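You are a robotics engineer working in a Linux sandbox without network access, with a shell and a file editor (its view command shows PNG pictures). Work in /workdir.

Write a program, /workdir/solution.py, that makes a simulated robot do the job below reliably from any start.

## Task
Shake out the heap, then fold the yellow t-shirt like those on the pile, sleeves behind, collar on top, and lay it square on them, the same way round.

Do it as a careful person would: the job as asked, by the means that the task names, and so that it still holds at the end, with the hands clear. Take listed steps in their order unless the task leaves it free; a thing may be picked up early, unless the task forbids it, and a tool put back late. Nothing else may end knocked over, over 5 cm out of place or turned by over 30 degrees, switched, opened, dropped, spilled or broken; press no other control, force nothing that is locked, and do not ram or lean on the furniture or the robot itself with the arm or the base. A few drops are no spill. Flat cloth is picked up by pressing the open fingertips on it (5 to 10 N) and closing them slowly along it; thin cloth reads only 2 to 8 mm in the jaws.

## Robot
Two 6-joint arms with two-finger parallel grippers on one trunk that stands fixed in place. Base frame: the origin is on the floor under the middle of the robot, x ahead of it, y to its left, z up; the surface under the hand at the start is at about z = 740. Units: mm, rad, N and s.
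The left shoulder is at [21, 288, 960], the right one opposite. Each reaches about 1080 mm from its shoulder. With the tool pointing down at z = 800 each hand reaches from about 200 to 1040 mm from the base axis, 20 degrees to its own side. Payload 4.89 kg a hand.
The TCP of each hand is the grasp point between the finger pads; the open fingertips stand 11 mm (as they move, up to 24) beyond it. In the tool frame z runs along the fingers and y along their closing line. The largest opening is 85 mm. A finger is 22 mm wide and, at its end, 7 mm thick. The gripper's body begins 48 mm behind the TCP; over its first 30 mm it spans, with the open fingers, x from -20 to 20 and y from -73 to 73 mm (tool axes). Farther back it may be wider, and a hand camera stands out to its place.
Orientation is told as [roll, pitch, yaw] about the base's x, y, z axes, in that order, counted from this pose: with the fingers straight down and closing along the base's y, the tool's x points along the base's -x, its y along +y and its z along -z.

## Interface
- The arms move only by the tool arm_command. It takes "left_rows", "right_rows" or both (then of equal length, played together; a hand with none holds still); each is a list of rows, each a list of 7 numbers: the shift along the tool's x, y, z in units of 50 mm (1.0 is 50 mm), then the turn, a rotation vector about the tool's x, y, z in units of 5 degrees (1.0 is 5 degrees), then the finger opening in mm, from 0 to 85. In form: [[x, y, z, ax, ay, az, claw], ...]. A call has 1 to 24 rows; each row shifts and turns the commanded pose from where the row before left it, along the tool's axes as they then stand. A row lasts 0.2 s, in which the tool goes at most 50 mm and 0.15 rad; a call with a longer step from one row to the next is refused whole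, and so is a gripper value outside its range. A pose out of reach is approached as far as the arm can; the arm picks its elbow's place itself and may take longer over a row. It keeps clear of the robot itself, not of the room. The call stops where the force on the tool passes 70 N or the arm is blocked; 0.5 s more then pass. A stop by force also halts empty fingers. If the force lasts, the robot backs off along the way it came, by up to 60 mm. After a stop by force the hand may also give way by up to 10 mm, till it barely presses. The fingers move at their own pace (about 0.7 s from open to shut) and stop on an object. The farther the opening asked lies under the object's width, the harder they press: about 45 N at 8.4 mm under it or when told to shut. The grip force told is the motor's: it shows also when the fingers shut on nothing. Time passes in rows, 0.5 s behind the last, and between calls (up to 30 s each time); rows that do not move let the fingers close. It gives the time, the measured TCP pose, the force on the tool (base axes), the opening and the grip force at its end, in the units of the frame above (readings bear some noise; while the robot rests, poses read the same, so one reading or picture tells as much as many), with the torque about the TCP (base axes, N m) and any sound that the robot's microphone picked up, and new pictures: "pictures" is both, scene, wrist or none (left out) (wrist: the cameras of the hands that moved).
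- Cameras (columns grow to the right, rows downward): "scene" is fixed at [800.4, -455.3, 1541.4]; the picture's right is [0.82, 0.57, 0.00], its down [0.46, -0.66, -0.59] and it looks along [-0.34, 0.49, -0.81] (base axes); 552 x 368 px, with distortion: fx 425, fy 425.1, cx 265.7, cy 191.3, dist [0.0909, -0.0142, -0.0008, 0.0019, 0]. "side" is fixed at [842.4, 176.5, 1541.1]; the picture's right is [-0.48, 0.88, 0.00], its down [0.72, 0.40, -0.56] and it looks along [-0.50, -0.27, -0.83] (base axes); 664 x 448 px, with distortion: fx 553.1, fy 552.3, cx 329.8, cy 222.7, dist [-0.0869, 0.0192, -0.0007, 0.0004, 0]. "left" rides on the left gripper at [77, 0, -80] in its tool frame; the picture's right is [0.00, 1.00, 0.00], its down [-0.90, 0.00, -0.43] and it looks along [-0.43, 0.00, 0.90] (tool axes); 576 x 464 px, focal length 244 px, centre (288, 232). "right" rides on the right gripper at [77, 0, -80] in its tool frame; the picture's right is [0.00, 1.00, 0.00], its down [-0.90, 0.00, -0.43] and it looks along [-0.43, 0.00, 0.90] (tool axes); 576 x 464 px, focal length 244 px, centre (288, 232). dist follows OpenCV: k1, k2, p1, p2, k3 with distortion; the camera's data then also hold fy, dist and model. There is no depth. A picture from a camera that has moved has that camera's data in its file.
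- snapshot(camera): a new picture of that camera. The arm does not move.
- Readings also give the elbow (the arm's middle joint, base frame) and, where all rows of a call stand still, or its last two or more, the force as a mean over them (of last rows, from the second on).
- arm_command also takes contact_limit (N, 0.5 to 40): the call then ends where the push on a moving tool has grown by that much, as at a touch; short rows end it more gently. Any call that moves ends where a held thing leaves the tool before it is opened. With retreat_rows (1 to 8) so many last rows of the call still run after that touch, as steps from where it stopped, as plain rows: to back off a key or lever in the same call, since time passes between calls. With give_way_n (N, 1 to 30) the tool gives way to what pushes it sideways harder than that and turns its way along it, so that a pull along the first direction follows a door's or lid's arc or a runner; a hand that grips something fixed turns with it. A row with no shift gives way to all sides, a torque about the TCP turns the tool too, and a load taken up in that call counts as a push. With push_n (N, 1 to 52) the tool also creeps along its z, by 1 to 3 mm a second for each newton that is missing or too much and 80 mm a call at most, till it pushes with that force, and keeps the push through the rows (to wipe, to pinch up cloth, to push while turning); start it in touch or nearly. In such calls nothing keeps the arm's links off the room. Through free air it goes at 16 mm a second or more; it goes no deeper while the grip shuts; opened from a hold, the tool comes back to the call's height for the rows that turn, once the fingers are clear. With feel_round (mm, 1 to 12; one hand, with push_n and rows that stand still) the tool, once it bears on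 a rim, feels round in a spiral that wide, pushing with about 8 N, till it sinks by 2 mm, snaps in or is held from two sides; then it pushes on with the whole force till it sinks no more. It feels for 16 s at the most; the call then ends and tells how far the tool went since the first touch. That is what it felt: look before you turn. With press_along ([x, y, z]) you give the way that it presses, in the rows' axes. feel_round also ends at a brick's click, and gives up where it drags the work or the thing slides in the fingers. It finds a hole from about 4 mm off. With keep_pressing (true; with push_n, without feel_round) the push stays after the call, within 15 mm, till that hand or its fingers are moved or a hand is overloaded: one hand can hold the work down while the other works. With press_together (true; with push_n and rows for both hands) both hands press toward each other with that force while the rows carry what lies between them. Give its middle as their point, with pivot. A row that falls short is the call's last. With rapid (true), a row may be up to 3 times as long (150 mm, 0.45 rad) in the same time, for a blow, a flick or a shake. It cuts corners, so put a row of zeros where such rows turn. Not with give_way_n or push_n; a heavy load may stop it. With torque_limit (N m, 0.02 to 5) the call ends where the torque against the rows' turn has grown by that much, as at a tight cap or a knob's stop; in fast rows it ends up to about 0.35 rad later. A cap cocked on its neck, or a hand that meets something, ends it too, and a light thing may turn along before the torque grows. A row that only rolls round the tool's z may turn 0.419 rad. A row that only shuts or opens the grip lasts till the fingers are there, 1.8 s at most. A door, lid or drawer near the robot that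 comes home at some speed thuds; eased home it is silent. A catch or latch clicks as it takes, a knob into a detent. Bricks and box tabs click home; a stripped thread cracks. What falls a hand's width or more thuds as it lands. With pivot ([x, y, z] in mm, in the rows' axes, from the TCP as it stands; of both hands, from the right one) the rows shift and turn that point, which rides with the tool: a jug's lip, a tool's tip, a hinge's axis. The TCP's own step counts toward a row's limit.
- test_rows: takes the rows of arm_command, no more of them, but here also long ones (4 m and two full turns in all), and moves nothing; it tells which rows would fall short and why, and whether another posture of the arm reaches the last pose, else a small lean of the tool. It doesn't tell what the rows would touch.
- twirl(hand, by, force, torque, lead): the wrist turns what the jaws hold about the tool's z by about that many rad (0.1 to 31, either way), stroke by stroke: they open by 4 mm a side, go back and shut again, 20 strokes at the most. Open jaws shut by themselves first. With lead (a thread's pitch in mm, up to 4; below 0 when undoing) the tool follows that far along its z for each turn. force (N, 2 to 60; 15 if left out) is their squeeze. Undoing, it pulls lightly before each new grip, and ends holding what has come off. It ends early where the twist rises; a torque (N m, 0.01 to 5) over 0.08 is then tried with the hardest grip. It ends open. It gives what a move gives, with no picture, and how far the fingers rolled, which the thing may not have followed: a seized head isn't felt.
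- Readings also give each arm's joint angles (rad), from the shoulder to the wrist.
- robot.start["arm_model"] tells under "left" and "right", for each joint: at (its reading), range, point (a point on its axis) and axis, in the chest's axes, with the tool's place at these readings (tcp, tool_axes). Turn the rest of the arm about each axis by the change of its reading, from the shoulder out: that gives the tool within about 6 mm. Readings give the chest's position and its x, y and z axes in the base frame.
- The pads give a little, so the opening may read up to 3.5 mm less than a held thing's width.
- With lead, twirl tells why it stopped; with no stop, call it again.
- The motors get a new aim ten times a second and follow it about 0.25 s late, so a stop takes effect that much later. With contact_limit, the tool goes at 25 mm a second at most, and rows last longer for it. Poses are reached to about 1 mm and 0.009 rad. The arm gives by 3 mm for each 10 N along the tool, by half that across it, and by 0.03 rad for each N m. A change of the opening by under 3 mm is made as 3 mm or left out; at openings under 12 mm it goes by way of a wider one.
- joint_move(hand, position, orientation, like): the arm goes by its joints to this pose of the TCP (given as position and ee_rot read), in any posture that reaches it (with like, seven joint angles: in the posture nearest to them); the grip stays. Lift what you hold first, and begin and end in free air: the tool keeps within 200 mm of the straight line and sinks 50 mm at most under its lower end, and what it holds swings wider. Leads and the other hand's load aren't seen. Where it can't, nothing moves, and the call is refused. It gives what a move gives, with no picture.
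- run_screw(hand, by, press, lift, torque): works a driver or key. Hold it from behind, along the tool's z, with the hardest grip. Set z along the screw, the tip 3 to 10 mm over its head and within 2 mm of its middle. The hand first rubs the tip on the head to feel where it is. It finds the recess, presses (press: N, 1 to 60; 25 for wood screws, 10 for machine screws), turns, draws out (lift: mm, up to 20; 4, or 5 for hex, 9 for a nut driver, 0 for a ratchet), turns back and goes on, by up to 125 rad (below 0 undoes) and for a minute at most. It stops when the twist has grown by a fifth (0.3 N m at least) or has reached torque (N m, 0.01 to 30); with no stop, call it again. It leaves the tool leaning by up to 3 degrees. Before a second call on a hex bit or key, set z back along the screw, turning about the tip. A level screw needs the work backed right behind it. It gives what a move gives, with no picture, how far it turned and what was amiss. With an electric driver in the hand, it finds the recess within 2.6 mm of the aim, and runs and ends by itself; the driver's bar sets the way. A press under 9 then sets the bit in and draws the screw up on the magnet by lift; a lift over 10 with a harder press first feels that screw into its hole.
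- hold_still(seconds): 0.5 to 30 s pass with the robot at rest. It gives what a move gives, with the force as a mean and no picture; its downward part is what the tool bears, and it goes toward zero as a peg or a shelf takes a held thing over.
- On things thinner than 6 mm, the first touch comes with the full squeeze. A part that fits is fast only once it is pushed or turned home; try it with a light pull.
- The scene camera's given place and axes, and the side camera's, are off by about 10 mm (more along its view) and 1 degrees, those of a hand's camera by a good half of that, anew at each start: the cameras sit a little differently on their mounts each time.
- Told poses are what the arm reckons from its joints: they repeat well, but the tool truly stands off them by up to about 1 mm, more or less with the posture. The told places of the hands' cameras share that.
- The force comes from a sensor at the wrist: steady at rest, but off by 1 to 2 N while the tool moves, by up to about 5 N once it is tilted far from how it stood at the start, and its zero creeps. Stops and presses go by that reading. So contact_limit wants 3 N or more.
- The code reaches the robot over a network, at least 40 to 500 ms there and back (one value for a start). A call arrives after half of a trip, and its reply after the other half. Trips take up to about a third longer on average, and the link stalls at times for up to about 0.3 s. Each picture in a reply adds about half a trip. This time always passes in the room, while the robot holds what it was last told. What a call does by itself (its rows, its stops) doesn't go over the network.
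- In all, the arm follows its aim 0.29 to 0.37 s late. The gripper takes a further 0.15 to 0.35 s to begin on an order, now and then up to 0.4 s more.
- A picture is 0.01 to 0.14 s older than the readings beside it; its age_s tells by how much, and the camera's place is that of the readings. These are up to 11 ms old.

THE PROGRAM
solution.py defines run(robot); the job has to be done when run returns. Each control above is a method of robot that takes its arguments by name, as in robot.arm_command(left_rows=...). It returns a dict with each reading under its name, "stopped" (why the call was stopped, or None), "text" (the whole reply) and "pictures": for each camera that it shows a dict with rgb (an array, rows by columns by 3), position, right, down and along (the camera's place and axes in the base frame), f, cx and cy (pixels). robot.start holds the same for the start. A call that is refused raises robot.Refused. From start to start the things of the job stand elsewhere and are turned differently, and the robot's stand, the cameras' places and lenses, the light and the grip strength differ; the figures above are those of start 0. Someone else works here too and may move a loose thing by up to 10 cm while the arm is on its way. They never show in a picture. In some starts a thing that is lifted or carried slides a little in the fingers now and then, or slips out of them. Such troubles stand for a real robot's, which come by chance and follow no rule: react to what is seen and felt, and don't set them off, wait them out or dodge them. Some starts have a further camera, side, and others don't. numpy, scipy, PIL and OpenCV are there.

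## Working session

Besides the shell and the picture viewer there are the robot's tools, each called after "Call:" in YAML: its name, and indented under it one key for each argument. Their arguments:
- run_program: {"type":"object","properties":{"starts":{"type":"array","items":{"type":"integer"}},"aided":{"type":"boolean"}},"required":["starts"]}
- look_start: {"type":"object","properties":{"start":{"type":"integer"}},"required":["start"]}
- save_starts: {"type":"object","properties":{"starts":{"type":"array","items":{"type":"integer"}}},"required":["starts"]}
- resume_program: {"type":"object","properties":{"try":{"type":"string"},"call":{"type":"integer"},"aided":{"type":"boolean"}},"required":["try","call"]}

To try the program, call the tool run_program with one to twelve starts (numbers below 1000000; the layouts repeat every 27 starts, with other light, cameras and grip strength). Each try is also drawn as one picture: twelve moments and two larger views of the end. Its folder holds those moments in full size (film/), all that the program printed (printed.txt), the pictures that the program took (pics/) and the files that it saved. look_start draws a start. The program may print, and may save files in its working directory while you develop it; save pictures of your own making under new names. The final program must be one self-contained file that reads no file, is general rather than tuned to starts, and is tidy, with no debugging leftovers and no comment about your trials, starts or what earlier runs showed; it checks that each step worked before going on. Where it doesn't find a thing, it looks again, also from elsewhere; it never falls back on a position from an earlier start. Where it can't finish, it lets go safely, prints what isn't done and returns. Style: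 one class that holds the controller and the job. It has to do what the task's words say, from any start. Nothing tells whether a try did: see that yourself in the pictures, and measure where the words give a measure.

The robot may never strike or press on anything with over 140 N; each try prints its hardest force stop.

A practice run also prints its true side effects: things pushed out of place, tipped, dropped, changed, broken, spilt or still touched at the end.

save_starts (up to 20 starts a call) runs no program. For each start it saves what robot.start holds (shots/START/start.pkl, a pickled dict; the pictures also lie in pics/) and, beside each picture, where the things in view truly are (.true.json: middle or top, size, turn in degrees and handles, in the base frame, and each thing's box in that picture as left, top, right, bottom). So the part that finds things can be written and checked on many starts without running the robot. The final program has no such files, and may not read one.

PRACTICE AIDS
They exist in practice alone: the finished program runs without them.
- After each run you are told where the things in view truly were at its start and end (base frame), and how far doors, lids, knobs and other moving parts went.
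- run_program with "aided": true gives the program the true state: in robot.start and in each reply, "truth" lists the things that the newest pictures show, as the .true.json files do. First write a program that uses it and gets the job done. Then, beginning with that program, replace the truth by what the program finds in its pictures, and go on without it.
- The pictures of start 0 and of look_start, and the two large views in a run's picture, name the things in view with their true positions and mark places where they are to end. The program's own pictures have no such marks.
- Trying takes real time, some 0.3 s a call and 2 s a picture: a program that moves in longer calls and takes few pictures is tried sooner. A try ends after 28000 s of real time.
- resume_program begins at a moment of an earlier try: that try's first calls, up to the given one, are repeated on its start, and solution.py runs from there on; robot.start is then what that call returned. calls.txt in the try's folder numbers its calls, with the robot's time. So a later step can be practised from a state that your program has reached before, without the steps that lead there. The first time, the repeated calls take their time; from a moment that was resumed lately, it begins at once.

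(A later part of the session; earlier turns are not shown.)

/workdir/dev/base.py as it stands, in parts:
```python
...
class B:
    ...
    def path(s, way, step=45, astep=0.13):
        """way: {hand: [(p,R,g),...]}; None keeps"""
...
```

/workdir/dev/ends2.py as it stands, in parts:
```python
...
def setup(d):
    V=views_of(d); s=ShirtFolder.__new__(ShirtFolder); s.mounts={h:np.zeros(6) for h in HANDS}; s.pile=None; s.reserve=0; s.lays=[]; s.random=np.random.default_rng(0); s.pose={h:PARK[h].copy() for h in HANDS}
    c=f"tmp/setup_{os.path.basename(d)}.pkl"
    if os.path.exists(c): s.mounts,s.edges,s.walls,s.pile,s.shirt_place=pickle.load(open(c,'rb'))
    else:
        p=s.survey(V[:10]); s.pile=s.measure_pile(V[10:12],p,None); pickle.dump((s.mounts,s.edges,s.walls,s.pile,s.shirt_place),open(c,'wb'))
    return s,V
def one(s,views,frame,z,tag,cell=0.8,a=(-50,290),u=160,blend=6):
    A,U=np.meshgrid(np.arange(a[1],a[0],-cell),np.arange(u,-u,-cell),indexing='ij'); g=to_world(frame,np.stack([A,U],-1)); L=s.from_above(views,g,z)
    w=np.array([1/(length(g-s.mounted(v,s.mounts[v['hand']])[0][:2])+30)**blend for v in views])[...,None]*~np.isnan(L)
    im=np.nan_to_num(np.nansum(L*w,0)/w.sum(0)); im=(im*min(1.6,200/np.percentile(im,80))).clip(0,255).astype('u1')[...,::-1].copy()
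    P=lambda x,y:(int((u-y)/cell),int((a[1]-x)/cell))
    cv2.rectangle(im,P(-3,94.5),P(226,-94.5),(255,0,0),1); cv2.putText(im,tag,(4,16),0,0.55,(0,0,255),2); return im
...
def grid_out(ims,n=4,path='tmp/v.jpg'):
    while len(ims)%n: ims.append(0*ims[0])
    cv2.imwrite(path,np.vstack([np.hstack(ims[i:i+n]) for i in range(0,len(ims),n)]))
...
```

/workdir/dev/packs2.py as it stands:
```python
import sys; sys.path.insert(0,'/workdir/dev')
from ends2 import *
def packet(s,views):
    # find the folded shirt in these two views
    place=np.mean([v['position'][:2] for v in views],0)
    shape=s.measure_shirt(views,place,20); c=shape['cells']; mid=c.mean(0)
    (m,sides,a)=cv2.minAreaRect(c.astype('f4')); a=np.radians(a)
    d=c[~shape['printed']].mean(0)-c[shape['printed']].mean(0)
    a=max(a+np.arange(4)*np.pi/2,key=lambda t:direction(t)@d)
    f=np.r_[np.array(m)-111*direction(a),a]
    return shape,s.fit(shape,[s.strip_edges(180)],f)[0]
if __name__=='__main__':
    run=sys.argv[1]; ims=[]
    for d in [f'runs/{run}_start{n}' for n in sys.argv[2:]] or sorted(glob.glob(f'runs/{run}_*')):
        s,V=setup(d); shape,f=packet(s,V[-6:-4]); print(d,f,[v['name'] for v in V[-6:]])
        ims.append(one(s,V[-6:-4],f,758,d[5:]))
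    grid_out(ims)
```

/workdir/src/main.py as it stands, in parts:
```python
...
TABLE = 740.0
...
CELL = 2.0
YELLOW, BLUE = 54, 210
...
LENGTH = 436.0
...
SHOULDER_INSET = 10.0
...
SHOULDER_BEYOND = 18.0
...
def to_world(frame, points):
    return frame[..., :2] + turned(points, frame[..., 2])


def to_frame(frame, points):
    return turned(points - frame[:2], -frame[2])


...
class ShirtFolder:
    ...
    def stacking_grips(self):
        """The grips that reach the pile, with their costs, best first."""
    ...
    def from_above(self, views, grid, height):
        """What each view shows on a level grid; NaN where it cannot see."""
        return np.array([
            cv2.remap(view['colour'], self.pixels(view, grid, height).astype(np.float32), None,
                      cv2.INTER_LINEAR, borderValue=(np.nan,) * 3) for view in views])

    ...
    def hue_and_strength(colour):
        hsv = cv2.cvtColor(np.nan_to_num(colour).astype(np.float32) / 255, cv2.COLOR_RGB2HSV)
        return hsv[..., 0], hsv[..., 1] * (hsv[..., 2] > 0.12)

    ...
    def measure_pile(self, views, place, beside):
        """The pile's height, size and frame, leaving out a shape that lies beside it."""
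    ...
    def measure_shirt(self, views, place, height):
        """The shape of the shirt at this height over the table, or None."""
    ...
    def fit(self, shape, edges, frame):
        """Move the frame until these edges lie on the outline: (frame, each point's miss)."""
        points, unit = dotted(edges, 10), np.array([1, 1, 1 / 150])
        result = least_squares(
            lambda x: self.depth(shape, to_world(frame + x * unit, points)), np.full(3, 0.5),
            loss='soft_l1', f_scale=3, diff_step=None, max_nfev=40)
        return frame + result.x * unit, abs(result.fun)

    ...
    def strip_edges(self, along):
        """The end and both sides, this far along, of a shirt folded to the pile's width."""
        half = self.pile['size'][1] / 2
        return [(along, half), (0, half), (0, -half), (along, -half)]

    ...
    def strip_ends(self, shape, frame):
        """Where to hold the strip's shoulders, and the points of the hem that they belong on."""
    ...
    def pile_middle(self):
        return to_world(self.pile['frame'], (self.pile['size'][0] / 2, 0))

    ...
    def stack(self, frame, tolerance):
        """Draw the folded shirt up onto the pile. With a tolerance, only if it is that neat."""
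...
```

View /workdir/tmp/v.jpg

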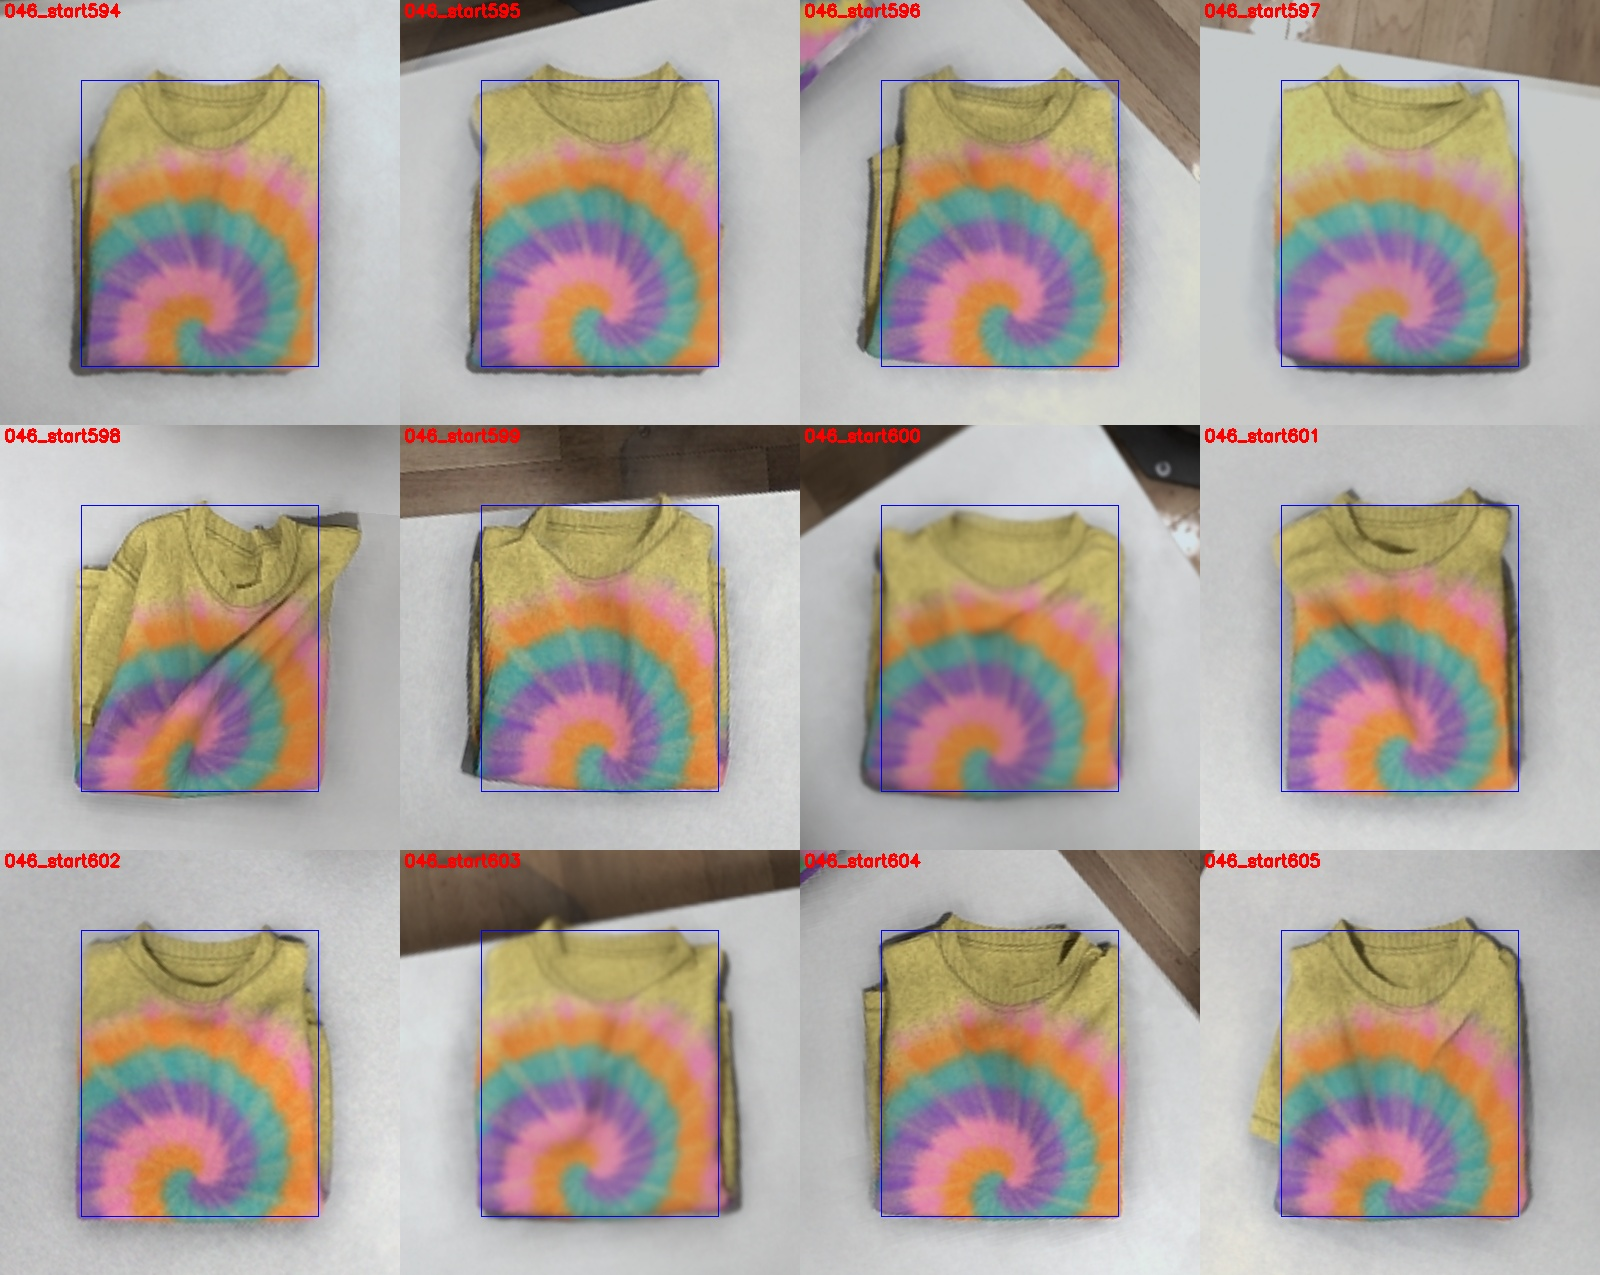

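```bash
cd /workdir; cat > dev/strips2.py <<'E'
import sys; sys.path.insert(0,'/workdir/dev')
from packs2 import *
run=sys.argv[1]; ims=[]
for d in [f'runs/{run}_start{n}' for n in sys.argv[2:]] or sorted(glob.glob(f'runs/{run}_*')):
    s,V=setup(d); shape,f=packet(s,V[-6:-4])
    g=np.r_[to_world(f,(LENGTH/2-30,0)),f[2]+np.pi]
    place=to_world(g,(LENGTH/2,0)); sh=s.measure_shirt(V[-8:-6],place,6); g=s.fit(sh,[s.strip_edges(370)],g)[0]
    sho,hem=s.strip_ends(sh,g); cell=1.1; a=(-70,460); u=130
    P=lambda p:(int((u-p[1])/cell),int((a[1]-p[0])/cell))
    A=one(s,V[-8:-6],g,746,d[-3:],cell,a,u); B=one(s,V[-6:-4],g,756,'',cell,a,u)
    for p in sho: cv2.circle(A,P(p-(SHOULDER_INSET,0)),3,(0,0,255),-1)
    for p in hem:
        for im in (A,B): cv2.circle(im,P(p-(SHOULDER_BEYOND,0)),3,(0,0,255),-1)
    ims.append(np.hstack([A,B])); print(d,sho.ravel(),hem.ravel())
grid_out(ims)
E
python3 dev/strips2.py 046; grep -h "SUM" runs/045_start5{67,69,73}/log.txt | cut -c1-220 | head -60
```

```text
runs/046_start594 [426.3  66.9 420.4 -66.2] [ -3.8  66.5   1.7 -66.6]
runs/046_start595 [425.8  73.4 413.1 -79.4] [ -1.9  77.9  -3.4 -74.9]
runs/046_start596 [428.8  69.1 430.4 -67.2] [  4.2  70.1  -3.5 -66.2]
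runs/046_start597 [423.4  70.9 416.4 -75.8] [  0.   70.6   1.1 -76.1]
runs/046_start598 [412.1  67.9 427.4 -72.2] [  1.1  68.3  -1.4 -71.8]
runs/046_start599 [427.3  73.1 412.4 -77.1] [ -0.2  73.6  -0.1 -76.6]
runs/046_start600 [402.1  90.8 403.3 -70.3] [  2.3  80.8  -3.9 -80.4]
runs/046_start601 [424.9  73.9 412.2 -73.1] [ -5.9  72.8  -2.3 -74.2]
runs/046_start602 [421.1  73.8 411.8 -73.3] [ -3.7  71.3  -2.5 -75.8]
runs/046_start603 [418.3  75.8 413.1 -75. ] [  0.4  74.8  -0.5 -76. ]
runs/046_start604 [423.4  81.6 416.7 -78.9] [  3.3  81.2  -2.1 -79.3]
runs/046_start605 [422.9  74.8 416.2 -71.8] [  0.2  74.1   0.1 -72.5]
SUM forced slip right
SUM packet [224.6 182.7] [[214, -92], [222, 95], [1, 97], [1, -90]] 783.0 True
SUM stacking 14.6  ('right', -1, 1.2, -1) lean 0.3 far 254 push 0 spin -246
SUM seen False (array([-11.8, 222.8, -93. , 109.3]), array([222. , 184.8]), np.True_)
SUM end box [[1, -95], [220, -70], [196, 123], [-21, 87]] neck [222.  28.] top 819.0 open 0.32 blue moved 3.0
SUM packet [218.2 178.9] [[226, 80], [2, 96], [-1, -88], [230, -76]] 782.0 True
SUM stacking 7.7  ('right', -1, 1.5, -1) lean 0.6 far 409 push 1 spin -180
SUM seen True (array([  0.1, 238.5, -93. ,  93.7]), array([223.5, 185.1]), np.True_)
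SUM end box [[7, -85], [238, -86], [240, 92], [15, 96]] neck [238.  -2.] top 817.0 open 0.31 blue moved 4.0
SUM packet [221.1 199.7] [[227, -81], [215, 92], [1, 96], [1, -92]] 777.0 True
SUM stacking 11.1  ('left', -1, -0.6, 1) lean 0.8 far 524 push 50 spin 128
SUM seen True (array([  7.4, 222.1, -98.6,  98.3]), array([223. , 189.6]), np.True_)
SUM end box [[-5, -89], [212, -107], [223, 87], [19, 90]] neck [225. -31.] top 818.0 open 0.3 blue moved 0.0
SUM forced slip right
SUM packet [225.6 206.1] [[7, 112], [2, -99], [219, -101], [227, 98]] 776.0 True
SUM stacking 1.7  ('right', -1, 0.6, -1) lean 0.7 far 327 push 0 spin -20
SUM seen True (array([  2.4, 229.5, -99.2, 105. ]), array([219.5, 186.6]), np.True_)
SUM end box [[10, -94], [209, -112], [232, 103], [20, 114]] neck [234. -11.] top 814.0 open 0.34 blue moved 0.0
```

View /workdir/tmp/v.jpg

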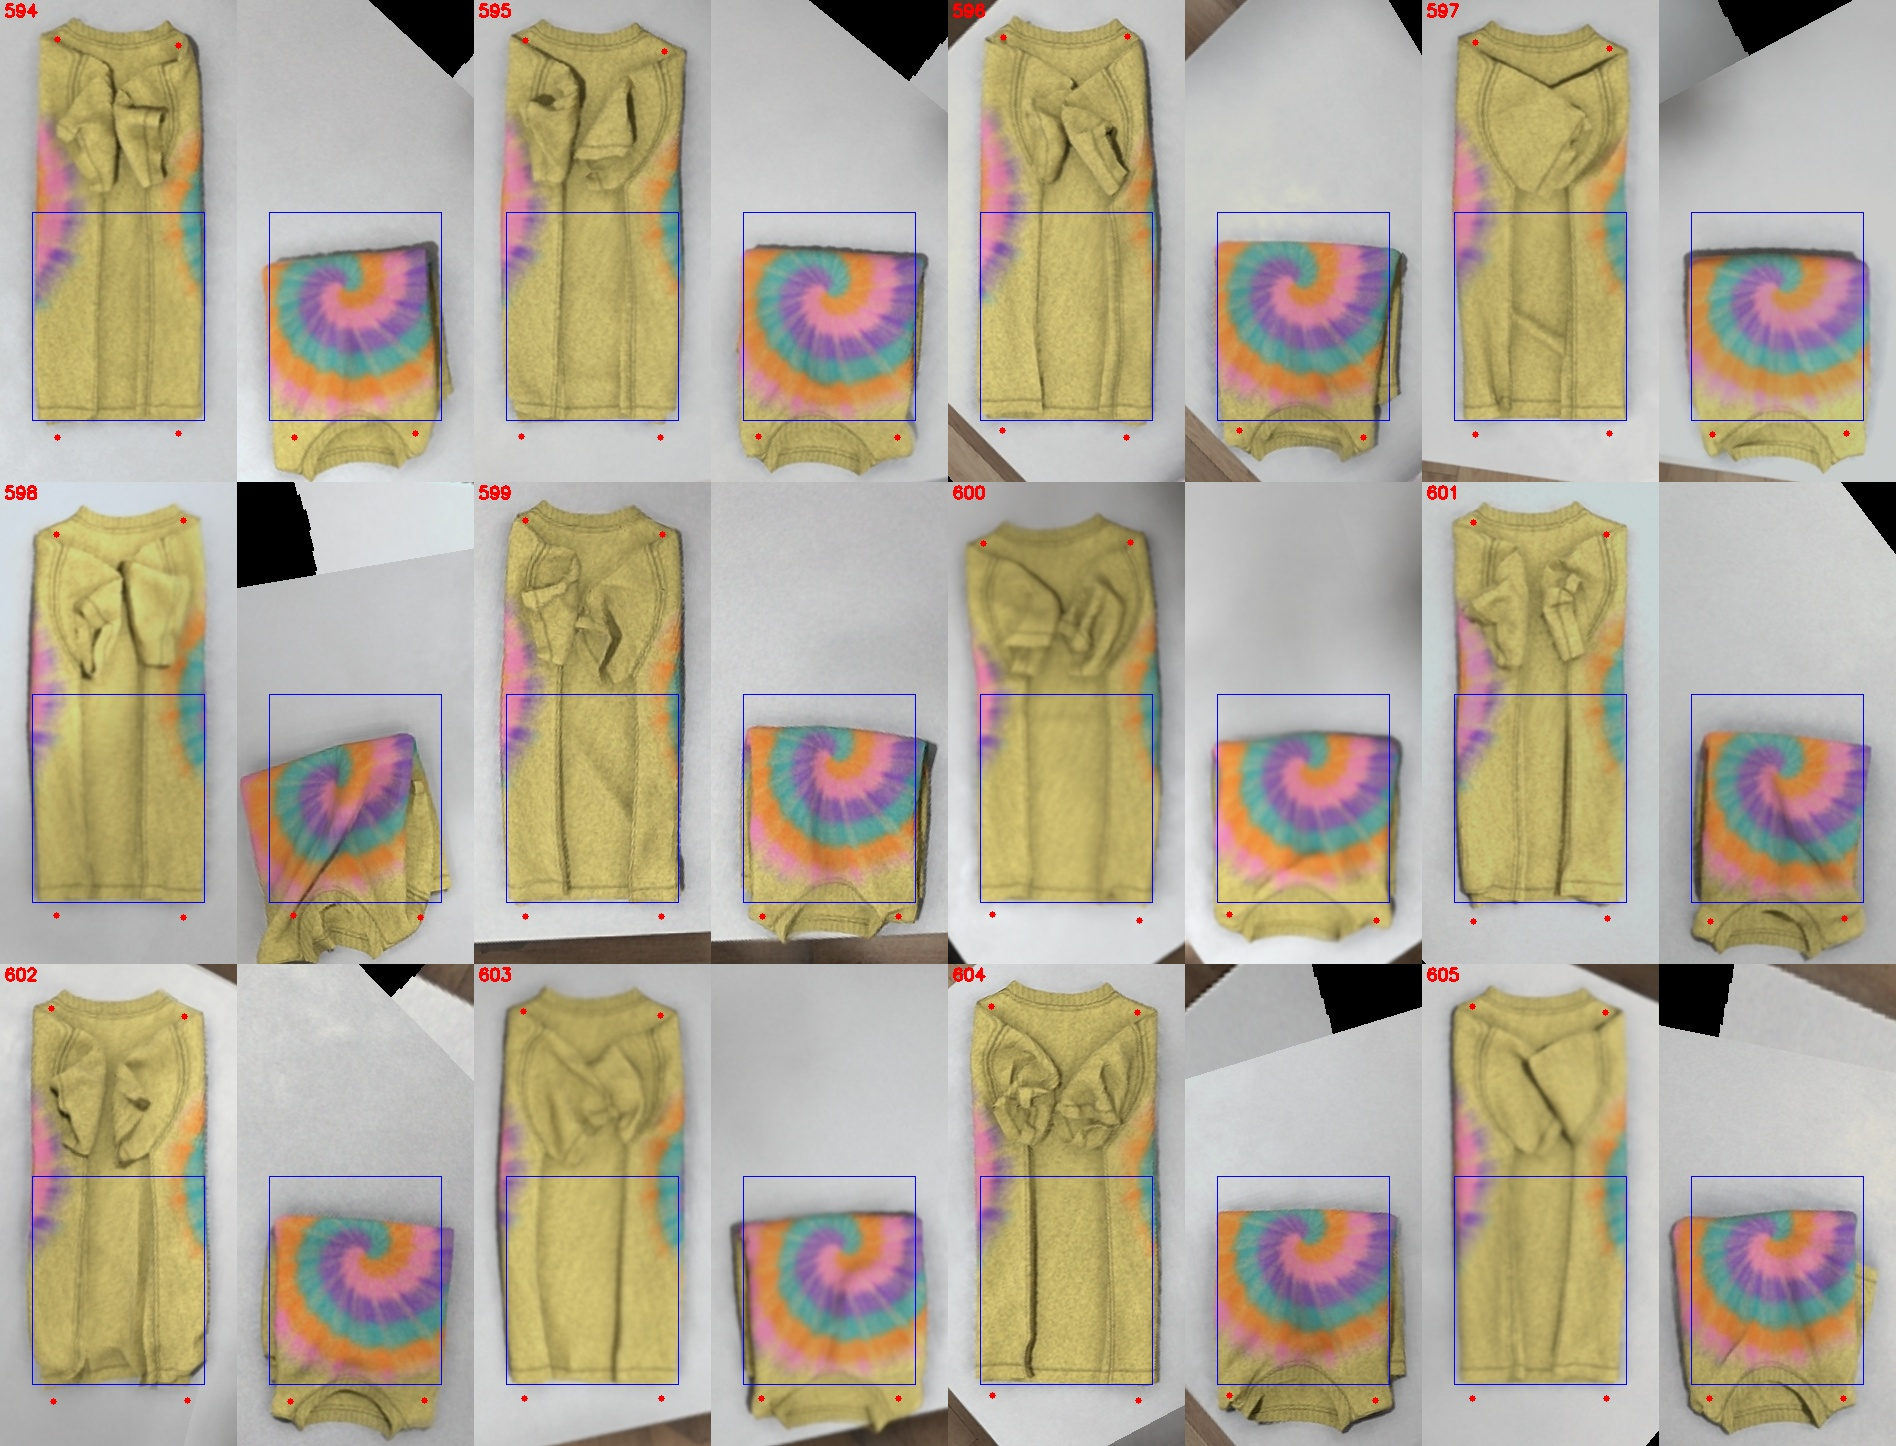

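```bash
cd /workdir; cat > dev/fringe.py <<'E'
import sys; sys.path.insert(0,'/workdir/dev')
from packs2 import *
def fringes(s,views,frame,height):
    along,across=np.arange(30,240,CELL),np.arange(55,140); out=[]
    for side in (1,-1):
        grid=to_world(frame,np.stack(np.meshgrid(along,side*across,indexing='ij'),-1))
        view=max(views,key=lambda v: side*to_frame(frame,v['position'][:2])[1])
        hue,strength=s.hue_and_strength(s.from_above([view],grid,height)[0])
        plain=ndimage.binary_opening((abs(hue-YELLOW)<12)&(strength>0.21),np.ones((4,3)))
        out.append((np.percentile(plain[along<116].sum(1),85), (plain*across).max()))
    return np.array(out).T
if __name__=='__main__':
  for d in sorted(glob.glob('runs/046_*')):
    s,V=setup(d); first=s.pile; shape,f=packet(s,V[-6:-4])
    again=s.measure_pile(V[-4:-2],s.pile_middle(),None)
    if again and abs(again['size']-first['size']).max()<10: s.pile=again
    s.pile['grips']=s.stacking_grips()
    print(d[5:],'before',fringes(s,V[-6:-4],f,TABLE+12).ravel(),'after',fringes(s,V[-2:],s.pile['frame'],s.pile['top']+14).ravel(),[(round(c),g[0][0],g[1]) for c,g in s.pile['grips'][:1]], min([round(c) for c,g in s.pile['grips'] if g[1]==1],default=None),flush=True)
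E
python3 dev/fringe.py; cat dev/wrap.py; grep -h "SUM stacking" runs/045*/log.txt | cut -c1-60
```

```text
046_start594 before [ 10.   0. 103.  99.] after [ 14.   0. 103. 103.] [(5, 'r', -1)] 5
046_start595 before [  7.   0. 104.  92.] after [ 15.   0. 105. 102.] [(1, 'r', -1)] 5
046_start596 before [ 16.   0. 107.  93.] after [ 21.   0.  99. 108.] [(4, 'l', 1)] 4
046_start597 before [  0.   0. 100.  98.] after [  0.   0.  96. 104.] [(0, 'r', -1)] 3
046_start598 before [ 37.   0. 101. 131.] after [ 28.   0. 110. 121.] [(0, 'r', -1)] None
046_start599 before [ 10.  10. 103. 102.] after [ 10.   0. 116.  89.] [(0, 'r', -1)] 3
046_start600 before [  7.    3.7 106.   98. ] after [ 12.   0. 117.  97.] [(0, 'r', -1)] 3
046_start601 before [  0.   7. 102.  95.] after [  6.   0. 102. 102.] [(1, 'r', -1)] 5
046_start602 before [  0.  13.  99. 105.] after [  0.   0. 107.  94.] [(0, 'r', -1)] 3
046_start603 before [  0.  11.  97. 109.] after [  0.   0.  89. 114.] [(3, 'l', 1)] 3
046_start604 before [ 11.   0. 110. 101.] after [ 22.   0. 119.  99.] [(0, 'r', -1)] 3
046_start605 before [ 22.7   0.  120.   98. ] after [ 17.   0. 117.  99.] [(0, 'r', -1)] 3


# ---- development wrapper
import os, re, time, pickle, traceback
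np.set_printoptions(precision=1, suppress=True, linewidth=200)
class Logged:
    def __init__(s, robot):
        s.r = robot; s.start = robot.start; s.Refused = robot.Refused; s.f = open('log.txt', 'w'); s.n = 0; s.t0 = time.time(); s.last = s.blue = s.blue0 = None
    def say(s, *a): print(*a, file=s.f, flush=True)
    def __getattr__(s, name):
        def call(**k):
            t = time.time(); r = getattr(s.r, name)(**k); s.n += 1
            hs = [h for h in HANDS if h + '_rows' in k]
            if hs:
                s.say(f"#{s.n} t={r['time_s']:.0f} real={time.time()-t:.0f} n={len(k[hs[0]+'_rows'])}", *[f"{h[0]} {np.array(r[h+'_position']).round().astype(int).tolist()} g={r[h+'_finger_gap']} F={length(np.array(r[h+'_wrist_force'])):.0f}" for h in hs], *[x for x in k if 'rows' not in x], (r['stopped'] or '')[:110], *[l[:200] for l in r['text'].split('\n') if 'out of reach' in l])
            for t in r.get('truth', []) or []:
                if 'yellow' in t['name']: s.last = t
                elif 'blue' in t['name']: s.blue = t; s.blue0 = s.blue0 or t
            return r
        return call
    def truth(s):
        t = s.last
        if t: s.say('   T', np.array(t['own_corners'] + [t['neck']]).astype(int).tolist(), 'box', np.array(t['corners'])[:, :2].astype(int).tolist(), t['top_z'], t['lies_open'])
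def startno(): return int(re.search(r'start(\d+)', os.getcwd()).group(1))
def traced(name):
    def f(s, *a, **k):
        s.robot.say(f'> {name} (after call {s.robot.n})'); r = getattr(ShirtFolder, name)(s, *a, **k)
        if name == 'plan_lay': s.robot.say('<', a[1:], r and (r['frame'] * (1, 1, 57.3), round(r['cost'], 1)))
        elif name in ('find_hem', 'lies_flat', 'sleeves_lie_flat', 'pinch', 'set_down'): s.robot.say('<', name, r)
        return r
    return f
class Dev(ShirtFolder):
    k = 0
    def keep(s, im, tag):
        s.k += 1; im = np.nan_to_num(im).clip(0, 255).astype('u1')[::-1, :, ::-1].copy(); cv2.putText(im, f'{startno()} c{s.robot.n} {tag}', (4, 16), 0, 0.55, (0, 0, 255), 2); cv2.imwrite(f'v{s.k:02d}.jpg', im)
    def look_at(s, place):
        views = super().look_at(place); s.robot.truth()
        z = TABLE + 4 if s.pile is None or s.from_pile(place) > 0 else s.pile['top'] + 10
        g = grid_around(place, 300, 1.25); L = s.from_above(views, g, z)
        w = np.array([1 / (length(g - s.mounted(v, s.mounts[v['hand']])[0][:2]) + 30) ** 6 for v in views])[..., None] * ~np.isnan(L)
        s.keep(np.nansum(L * w, 0) / w.sum(0), '')
        pickle.dump(dict(place=place, views=[dict(v, colour=v['colour'].astype('f2'), grey=None, clear=None) for v in views], mounts=s.mounts, edges=s.edges, walls=s.walls, pile=s.pile and {k: x for k, x in s.pile.items() if k != 'views'}, truth=s.robot.last), open(f'v{s.k:02d}.pkl', 'wb'))
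        return views
    def find_pile(s, *a):
        r = super().find_pile(*a); s.robot.say('pile', r and (s.pile_middle(), np.degrees(s.pile['frame'][2]).round(1), s.pile['size'], s.pile['top']), 'edges', s.edges[:, 2]); return r
    def snap(s, at, cam='scene', r=260, tag=''):
        cams = [c for c in ('side', 'scene') if c in s.robot.start['pictures']]; cam = cams[0]
        p = s.robot.snapshot(camera=cam)['pictures'][cam]; s.k += 1
        v = np.array(at) - p['position']; z = v @ p['along']
        c = np.array([v @ p['right'] / z * p['f'] + p['cx'], v @ p['down'] / z * p['f'] + p['cy']]); k = 240 / (r * p['f'] / z)
        im = cv2.warpAffine(p['rgb'][..., ::-1], np.array([[k, 0, 240 - k * c[0]], [0, k, 240 - k * c[1]]]), (480, 480), flags=cv2.INTER_CUBIC)
        cv2.putText(im, f'{startno()} c{s.robot.n} {tag}', (4, 16), 0, 0.55, (0, 0, 255), 2); cv2.imwrite(f's{s.k:02d}.jpg', im)
    def slanted(s, grip, st):
        r = super().slanted(grip, st)
        if len(st) > 20: s.tried.append((r[1], grip, st))
        return r
    def plan_stacking(s, *a):
        s.tried = []; r = super().plan_stacking(*a); txt = ''
        for p, g, st in s.tried:
            if r[1] and p is list(r[1].values())[0]:
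                c = to_world(st[3:19, :3], (111, 0)); d = turned(np.diff(c, axis=0), -st[4:19, 2]); push = np.maximum(0, d @ DIAGONALS[g[1]] / 291).sum()
                txt = f' {g} lean {length(p[:, 4:6]).min():.1f} far {length(d).sum():.0f} push {push:.0f} spin {np.degrees(np.diff(st[3:19, 2]).sum()):.0f}'
        s.robot.say('SUM stacking', round(r[0], 1), txt); return r
    def find_packet(s, frame):
        sh, f, size = super().find_packet(frame); t = s.robot.last
        s.robot.say('SUM packet', size, t and to_frame(f, np.array(t['corners'])[:, :2]).round().astype(int).tolist(), t and t['top_z'], s.shows_front(sh, f)); return sh, f, size
    def look_on_pile(s):
        s.seen = super().look_on_pile(); return s.seen
    def lies_square_on_pile(s, tol):
        r = super().lies_square_on_pile(tol); t, b = s.robot.last, s.robot.blue
        s.robot.say('SUM seen', r, s.seen and (np.percentile(to_frame(s.pile['frame'], s.seen['cells']), (0.3, 99.7), axis=0).T.ravel(), s.pile['size'], s.shows_front(s.seen, s.pile['frame'])))
        if t and b:
            f = np.r_[b['centre'][:2], np.radians(b.get('yaw_deg', b.get('yaw', 0)) + 90)]; f[2] += np.pi * (abs(wrap(f[2] - s.pile['frame'][2])) > 2); f[:2] = to_world(f, (-114.5, 0))
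            s.robot.say('SUM end box', to_frame(f, np.array(t['corners'])[:, :2]).round().astype(int).tolist(), 'neck', to_frame(f, np.array(t['neck'][:2])).round(), 'top', t['top_z'], 'open', t['lies_open'], 'blue moved', length(np.array(b['centre']) - s.robot.blue0['centre']).round())
        return r
    def fit(s, shape, edges, frame):
        f, m = super().fit(shape, edges, frame); s.robot.say('   fit', len(edges[0]), f * (1, 1, 57.3), m.mean().round(1), m.max().round(1)); return f, m
for _n in ('plan_lay', 'find_hem', 'lies_flat', 'sleeves_lie_flat', 'pinch', 'set_down', 'shake_and_lay', 'spread_sleeves', 'fold', 'fold_sides', 'fold_top', 'slide', 'let_go', 'clear_pile', 'attempt', 'after_slip'):
    if hasattr(ShirtFolder, _n): setattr(Dev, _n, traced(_n))
def variant(cls): return cls
def run(robot):
    warnings.simplefilter('ignore'); r = Logged(robot)
    try: variant(Dev)(r).run()
    except Exception: r.say(traceback.format_exc()); print(traceback.format_exc()[-600:])
    r.say('END real', round(time.time() - r.t0))
SUM stacking 14.6  ('right', -1, 1.2, -1) lean 0.3 far 254 p
SUM stacking 7.7  ('right', -1, 1.5, -1) lean 0.6 far 409 pu
SUM stacking 11.1  ('left', -1, -0.6, 1) lean 0.8 far 524 pu
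SUM stacking 1.7  ('right', -1, 0.6, -1) lean 0.7 far 327 pu
SUM stacking 10.2  ('left', -1, -0.6, 1) lean 0.7 far 360 pu
SUM stacking 5.6  ('right', -1, -0.3, -1) lean 0.8 far 397 p
SUM stacking 6.6  ('right', -1, 0.9, -1) lean 0.8 far 422 pu
SUM stacking 6.5  ('right', -1, -0.3, -1) lean 0.8 far 595 p
SUM stacking 5.4  ('right', -1, 0.0, -1) lean 0.8 far 425 pu
SUM stacking 2.4  ('right', -1, 0.0, -1) lean 0.8 far 133 pu
SUM stacking 10.9  ('left', -1, -0.9, 1) lean 0.6 far 423 pu
SUM stacking 12.3  ('left', 1, 1.2, -1) lean 0.7 far 763 pus
SUM stacking 8.6  ('left', -1, -0.9, -1) lean 0.8 far 254 pu
SUM stacking 1.7  ('right', -1, 0.6, -1) lean 0.8 far 346 pu
SUM stacking 6.1  ('right', -1, 0.6, -1) lean 0.7 far 490 pu
SUM stacking 2.7  ('right', -1, 0.9, -1) lean 0.8 far 370 pu
```

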